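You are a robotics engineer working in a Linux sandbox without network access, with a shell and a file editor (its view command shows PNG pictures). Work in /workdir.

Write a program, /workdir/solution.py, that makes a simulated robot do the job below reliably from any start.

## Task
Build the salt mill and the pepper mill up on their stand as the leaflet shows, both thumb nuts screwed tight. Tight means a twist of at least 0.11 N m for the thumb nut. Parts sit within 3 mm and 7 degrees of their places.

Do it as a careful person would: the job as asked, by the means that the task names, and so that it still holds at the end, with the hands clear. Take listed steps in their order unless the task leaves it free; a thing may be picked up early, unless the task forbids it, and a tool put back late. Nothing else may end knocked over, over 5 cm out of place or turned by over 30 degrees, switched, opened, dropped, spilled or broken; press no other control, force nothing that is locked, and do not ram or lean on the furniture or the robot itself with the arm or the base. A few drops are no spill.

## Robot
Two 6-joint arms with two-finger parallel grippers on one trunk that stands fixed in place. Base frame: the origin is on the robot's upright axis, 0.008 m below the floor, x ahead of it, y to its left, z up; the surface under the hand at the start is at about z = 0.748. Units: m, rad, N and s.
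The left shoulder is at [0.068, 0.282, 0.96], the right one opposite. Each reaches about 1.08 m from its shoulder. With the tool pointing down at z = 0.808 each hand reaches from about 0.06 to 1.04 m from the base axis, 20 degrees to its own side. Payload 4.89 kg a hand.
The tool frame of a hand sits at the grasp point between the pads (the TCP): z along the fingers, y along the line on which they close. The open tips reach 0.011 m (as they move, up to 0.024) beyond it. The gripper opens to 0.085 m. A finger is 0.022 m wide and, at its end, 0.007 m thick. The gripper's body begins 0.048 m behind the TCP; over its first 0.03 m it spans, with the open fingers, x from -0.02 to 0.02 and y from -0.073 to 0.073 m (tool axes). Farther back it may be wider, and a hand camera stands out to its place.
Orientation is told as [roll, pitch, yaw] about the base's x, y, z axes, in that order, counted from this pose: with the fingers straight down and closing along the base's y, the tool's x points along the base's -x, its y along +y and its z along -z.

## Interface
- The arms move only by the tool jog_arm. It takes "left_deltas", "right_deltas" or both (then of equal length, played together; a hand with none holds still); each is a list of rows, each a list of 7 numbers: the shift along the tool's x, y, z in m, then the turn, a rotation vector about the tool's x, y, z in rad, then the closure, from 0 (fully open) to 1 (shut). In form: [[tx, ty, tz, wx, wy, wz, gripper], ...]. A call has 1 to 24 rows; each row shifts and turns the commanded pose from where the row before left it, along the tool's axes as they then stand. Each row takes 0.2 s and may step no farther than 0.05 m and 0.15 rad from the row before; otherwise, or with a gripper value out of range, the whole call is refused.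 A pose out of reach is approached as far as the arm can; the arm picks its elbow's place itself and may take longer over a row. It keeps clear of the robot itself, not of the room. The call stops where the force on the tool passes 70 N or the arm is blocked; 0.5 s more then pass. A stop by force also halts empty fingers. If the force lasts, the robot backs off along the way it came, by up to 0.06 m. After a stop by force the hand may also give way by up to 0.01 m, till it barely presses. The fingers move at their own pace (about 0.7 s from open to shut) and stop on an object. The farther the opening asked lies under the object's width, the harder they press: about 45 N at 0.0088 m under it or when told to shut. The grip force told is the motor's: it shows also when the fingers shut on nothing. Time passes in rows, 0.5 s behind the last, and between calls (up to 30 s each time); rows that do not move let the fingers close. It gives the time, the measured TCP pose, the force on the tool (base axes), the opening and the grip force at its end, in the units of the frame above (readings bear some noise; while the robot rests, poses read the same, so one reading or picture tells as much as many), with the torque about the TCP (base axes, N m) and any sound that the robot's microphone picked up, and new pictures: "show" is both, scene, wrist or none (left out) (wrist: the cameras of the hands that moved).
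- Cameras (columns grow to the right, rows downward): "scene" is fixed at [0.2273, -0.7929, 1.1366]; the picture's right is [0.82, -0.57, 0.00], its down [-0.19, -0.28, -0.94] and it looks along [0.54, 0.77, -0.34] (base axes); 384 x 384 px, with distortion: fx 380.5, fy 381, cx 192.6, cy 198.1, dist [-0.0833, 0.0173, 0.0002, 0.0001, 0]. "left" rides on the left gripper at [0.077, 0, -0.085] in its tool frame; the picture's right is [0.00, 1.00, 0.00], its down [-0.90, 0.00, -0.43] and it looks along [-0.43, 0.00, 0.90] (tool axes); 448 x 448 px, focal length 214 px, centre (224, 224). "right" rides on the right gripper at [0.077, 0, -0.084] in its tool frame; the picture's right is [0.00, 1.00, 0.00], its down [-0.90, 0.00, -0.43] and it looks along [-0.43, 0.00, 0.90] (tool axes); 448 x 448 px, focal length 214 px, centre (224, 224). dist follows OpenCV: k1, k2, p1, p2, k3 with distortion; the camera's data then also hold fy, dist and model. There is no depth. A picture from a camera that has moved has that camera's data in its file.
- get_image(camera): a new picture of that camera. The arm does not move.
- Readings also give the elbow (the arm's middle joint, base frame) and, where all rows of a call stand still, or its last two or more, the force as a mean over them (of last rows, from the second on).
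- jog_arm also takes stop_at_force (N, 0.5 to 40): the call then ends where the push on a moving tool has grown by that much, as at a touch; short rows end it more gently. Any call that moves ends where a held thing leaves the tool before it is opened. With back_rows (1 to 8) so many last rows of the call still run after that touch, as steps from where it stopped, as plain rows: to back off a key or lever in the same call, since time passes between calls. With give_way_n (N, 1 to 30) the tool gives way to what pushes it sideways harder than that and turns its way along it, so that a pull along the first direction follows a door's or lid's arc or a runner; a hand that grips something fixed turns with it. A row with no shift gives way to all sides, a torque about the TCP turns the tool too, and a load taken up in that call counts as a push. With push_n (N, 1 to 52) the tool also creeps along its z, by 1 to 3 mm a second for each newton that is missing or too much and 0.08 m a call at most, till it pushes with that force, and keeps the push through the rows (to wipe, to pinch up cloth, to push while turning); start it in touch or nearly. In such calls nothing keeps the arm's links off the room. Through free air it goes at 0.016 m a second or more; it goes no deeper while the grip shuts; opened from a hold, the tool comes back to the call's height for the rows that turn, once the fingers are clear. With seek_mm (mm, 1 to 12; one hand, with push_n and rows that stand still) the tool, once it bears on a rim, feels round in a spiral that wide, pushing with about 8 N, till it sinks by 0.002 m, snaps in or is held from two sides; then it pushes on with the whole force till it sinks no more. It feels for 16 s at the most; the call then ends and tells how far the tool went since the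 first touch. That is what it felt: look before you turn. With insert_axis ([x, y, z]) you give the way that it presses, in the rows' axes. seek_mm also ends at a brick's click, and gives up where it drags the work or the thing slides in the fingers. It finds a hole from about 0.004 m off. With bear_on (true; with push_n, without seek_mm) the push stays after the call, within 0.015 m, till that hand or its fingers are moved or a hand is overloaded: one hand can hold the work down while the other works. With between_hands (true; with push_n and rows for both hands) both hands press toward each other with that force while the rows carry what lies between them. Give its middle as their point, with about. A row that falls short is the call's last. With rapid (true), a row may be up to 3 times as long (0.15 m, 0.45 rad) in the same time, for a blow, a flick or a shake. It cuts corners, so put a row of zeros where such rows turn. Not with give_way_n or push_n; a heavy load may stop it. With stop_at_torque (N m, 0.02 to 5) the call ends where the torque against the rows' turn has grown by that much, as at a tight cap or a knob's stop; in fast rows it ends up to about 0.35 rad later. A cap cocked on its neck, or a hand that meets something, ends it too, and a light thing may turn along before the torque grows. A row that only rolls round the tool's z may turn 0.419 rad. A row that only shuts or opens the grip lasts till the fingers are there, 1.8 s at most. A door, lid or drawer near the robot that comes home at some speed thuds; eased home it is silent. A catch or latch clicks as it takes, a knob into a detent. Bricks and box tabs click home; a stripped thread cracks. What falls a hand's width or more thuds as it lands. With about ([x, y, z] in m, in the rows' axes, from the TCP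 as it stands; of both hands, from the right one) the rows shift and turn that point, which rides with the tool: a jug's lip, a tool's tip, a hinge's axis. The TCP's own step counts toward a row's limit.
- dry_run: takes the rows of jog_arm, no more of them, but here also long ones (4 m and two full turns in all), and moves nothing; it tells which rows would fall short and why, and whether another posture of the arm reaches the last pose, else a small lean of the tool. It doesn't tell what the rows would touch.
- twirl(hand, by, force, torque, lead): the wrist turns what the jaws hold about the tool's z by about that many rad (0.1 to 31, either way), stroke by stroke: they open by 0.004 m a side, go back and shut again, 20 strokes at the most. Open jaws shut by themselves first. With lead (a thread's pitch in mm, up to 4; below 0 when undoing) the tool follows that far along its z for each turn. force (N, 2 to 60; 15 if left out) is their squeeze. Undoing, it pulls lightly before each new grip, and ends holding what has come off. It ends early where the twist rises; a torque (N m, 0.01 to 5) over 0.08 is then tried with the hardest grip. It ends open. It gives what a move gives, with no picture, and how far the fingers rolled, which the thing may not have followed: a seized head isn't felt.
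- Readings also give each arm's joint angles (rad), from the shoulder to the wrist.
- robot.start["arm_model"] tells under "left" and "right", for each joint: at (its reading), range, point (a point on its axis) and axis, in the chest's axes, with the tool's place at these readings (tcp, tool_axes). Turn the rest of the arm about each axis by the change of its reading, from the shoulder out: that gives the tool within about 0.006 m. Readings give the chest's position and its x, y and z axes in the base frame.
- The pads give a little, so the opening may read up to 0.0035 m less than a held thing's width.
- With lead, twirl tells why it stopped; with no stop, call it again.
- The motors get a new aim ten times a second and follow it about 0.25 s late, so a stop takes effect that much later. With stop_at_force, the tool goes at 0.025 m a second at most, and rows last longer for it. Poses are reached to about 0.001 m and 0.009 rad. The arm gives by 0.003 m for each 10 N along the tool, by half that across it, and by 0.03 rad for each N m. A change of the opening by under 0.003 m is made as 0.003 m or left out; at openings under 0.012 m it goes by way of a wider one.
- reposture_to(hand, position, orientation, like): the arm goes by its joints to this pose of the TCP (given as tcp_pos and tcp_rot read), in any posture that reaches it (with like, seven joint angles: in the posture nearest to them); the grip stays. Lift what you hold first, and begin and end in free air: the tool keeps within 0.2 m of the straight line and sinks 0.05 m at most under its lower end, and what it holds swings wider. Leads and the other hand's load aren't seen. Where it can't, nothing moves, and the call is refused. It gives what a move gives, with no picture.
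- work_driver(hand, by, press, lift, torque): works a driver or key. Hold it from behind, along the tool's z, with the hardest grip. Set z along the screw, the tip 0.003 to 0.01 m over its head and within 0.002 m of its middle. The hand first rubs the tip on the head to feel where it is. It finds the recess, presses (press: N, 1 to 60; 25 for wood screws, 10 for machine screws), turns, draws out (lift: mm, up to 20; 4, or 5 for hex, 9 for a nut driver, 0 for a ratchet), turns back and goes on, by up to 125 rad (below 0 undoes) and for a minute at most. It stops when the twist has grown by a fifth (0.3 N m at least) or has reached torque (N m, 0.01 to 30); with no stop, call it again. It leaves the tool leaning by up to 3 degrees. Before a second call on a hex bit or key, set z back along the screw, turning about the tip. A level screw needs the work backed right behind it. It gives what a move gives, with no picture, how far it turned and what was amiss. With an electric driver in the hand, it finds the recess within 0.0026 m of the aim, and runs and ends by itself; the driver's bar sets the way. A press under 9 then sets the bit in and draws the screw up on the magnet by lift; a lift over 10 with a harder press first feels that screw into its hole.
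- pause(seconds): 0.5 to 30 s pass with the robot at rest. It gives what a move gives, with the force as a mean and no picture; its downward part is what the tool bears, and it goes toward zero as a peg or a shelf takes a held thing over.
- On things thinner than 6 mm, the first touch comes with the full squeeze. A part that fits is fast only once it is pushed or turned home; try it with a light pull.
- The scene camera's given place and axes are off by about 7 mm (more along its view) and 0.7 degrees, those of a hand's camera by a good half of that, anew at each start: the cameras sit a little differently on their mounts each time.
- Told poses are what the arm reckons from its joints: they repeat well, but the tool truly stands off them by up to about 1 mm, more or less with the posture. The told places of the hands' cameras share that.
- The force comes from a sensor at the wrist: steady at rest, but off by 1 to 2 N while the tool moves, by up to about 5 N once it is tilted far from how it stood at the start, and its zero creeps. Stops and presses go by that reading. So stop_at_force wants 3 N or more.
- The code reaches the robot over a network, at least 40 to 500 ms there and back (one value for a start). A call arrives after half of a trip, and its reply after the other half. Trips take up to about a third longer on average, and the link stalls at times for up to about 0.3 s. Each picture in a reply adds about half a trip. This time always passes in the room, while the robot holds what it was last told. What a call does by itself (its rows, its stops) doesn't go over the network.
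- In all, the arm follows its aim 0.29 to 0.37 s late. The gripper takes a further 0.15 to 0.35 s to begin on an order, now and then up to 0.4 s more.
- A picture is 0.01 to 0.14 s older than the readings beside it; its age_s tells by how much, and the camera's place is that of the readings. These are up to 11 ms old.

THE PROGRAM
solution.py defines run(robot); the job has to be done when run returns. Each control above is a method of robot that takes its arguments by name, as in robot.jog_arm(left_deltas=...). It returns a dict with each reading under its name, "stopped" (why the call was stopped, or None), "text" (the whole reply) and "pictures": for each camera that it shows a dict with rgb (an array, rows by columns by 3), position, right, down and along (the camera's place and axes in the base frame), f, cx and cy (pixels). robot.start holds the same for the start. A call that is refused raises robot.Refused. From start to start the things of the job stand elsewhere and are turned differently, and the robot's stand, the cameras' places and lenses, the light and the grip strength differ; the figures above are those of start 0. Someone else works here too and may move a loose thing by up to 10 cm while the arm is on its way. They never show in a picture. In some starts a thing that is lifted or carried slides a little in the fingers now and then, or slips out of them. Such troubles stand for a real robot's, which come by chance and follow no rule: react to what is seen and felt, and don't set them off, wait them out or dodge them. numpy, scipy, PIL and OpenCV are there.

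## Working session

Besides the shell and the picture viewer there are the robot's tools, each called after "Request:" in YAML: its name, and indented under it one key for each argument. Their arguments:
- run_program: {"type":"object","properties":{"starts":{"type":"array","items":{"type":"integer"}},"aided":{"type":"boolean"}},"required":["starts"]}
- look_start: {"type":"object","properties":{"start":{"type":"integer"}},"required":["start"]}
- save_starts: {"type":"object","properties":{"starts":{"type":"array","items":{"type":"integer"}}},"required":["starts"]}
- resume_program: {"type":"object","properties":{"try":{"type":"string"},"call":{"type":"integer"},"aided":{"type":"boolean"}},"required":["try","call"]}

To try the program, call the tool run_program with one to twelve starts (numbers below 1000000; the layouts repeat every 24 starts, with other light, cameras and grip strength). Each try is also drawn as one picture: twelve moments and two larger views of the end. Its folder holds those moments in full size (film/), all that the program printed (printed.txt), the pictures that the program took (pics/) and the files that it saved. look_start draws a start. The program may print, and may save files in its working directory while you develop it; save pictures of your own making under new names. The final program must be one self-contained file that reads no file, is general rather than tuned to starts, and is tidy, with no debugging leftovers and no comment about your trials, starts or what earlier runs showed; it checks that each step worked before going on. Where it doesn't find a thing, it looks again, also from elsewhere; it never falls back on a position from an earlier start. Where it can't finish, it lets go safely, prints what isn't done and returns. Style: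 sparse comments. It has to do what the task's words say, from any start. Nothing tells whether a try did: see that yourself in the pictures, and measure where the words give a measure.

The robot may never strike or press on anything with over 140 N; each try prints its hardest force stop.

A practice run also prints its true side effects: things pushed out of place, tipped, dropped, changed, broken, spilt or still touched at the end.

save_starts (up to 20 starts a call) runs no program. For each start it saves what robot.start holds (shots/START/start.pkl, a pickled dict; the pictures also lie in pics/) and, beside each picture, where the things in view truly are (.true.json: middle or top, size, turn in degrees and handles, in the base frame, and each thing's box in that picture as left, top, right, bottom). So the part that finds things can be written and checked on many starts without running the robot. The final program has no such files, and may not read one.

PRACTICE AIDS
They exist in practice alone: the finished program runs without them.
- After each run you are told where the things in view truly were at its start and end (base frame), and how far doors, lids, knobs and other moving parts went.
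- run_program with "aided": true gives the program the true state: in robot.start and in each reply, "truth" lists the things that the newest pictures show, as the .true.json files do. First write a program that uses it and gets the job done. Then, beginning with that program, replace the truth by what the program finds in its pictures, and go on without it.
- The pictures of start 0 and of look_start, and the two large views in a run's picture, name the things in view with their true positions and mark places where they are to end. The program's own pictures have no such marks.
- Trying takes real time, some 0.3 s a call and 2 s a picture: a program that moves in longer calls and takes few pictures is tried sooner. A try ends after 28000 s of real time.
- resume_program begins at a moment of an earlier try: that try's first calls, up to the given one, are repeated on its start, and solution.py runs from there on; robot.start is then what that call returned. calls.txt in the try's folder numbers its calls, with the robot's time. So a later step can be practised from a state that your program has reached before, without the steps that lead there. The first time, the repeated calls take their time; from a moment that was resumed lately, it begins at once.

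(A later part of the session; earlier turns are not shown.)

View /workdir/m.png

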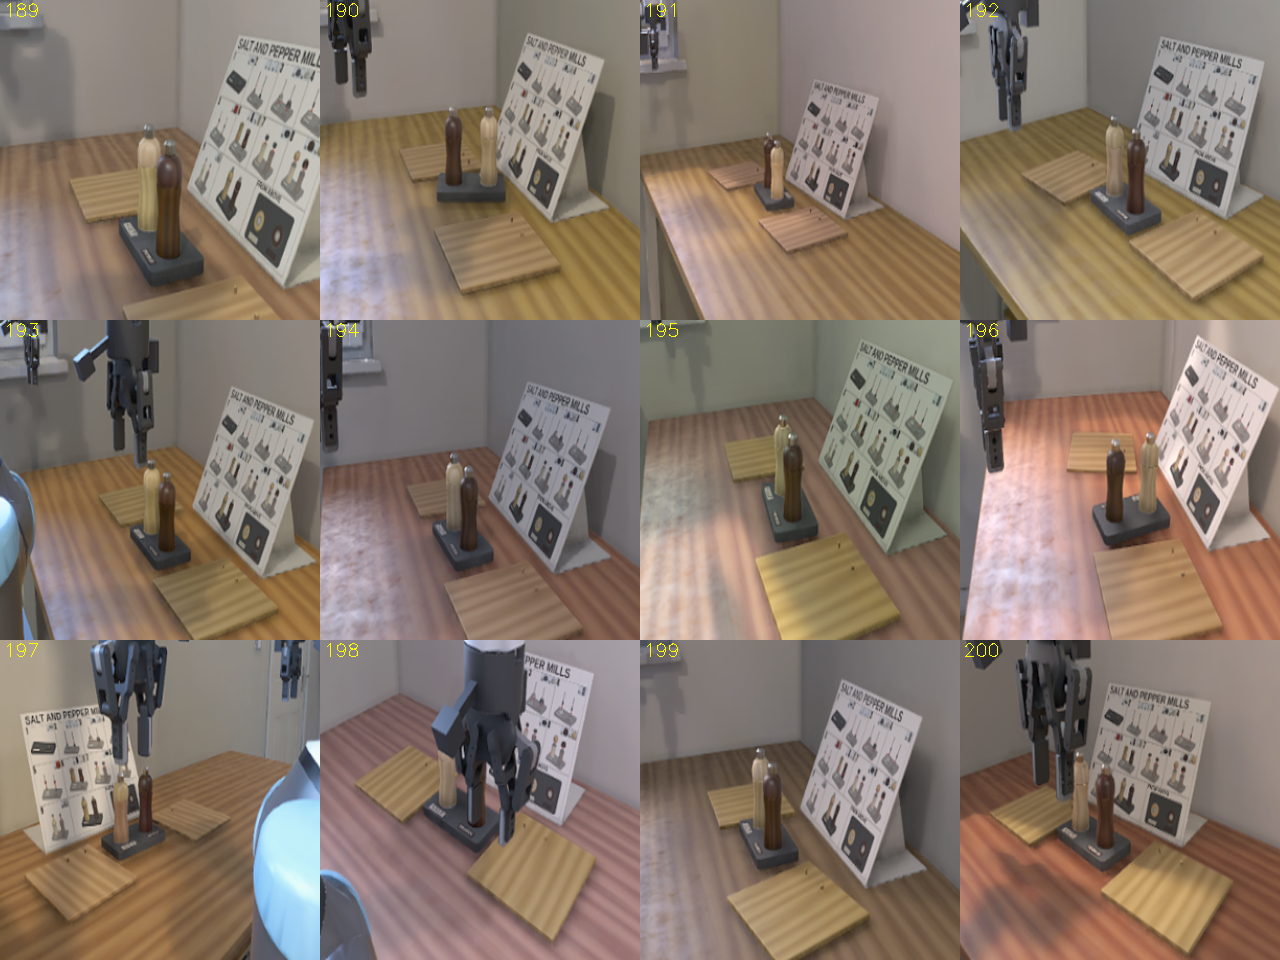

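```bash
cd /workdir && python3 - <<'E'
import cv2,numpy as np,glob,os
F=sorted(glob.glob('runs/036_start198/pics/*t.png'),key=lambda f:int(os.path.basename(f).split('_')[0]))[-2:]
cv2.imwrite('m.png',np.hstack([cv2.resize((255*(cv2.imread(f)/255.)**.7).astype(np.uint8),(600,600),interpolation=cv2.INTER_CUBIC) for f in F]))
E
cat runs/036_start*/printed.txt | sed 's/^[a-z]* [a-z]*: //; s/the [a-z]* \(is not\|slipped\)/\1/' | sort | uniq -c
```

```text
     12 Both mills are built and their nuts are tight.
      7 is not where it was seen
      6 slipped out of the fingers
      1 the fingers closed to 0 mm, which is not the width of the ring
      1 the fingers closed to 19 mm, which is not the width of the nut
      1 the shaft did not go on
      1 the shaft found no peg
```

View /workdir/m.png

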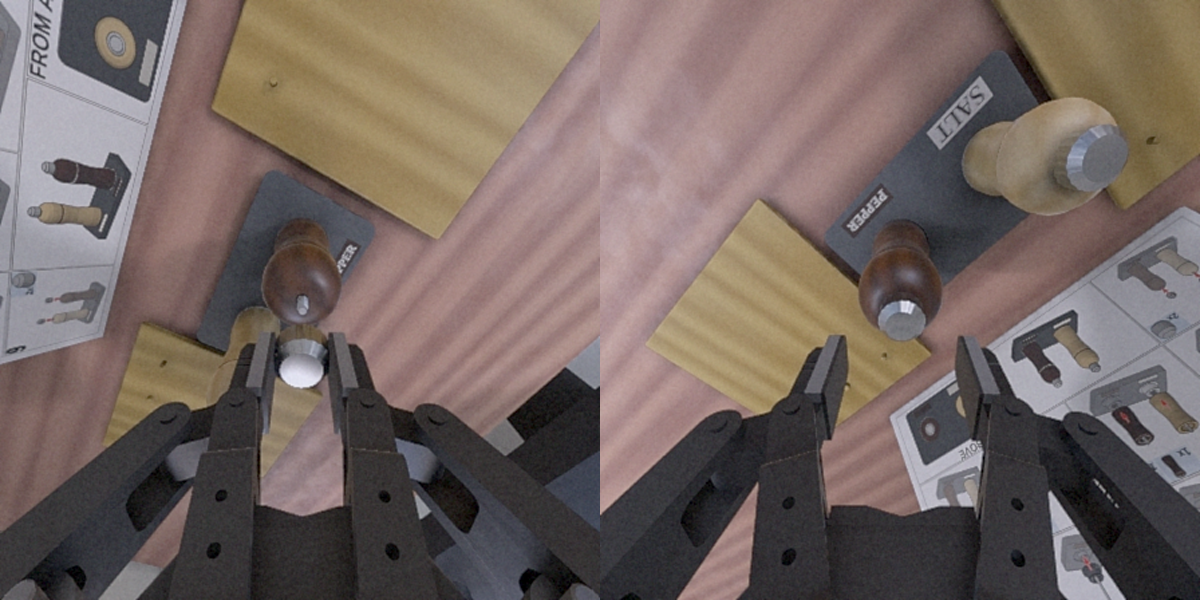

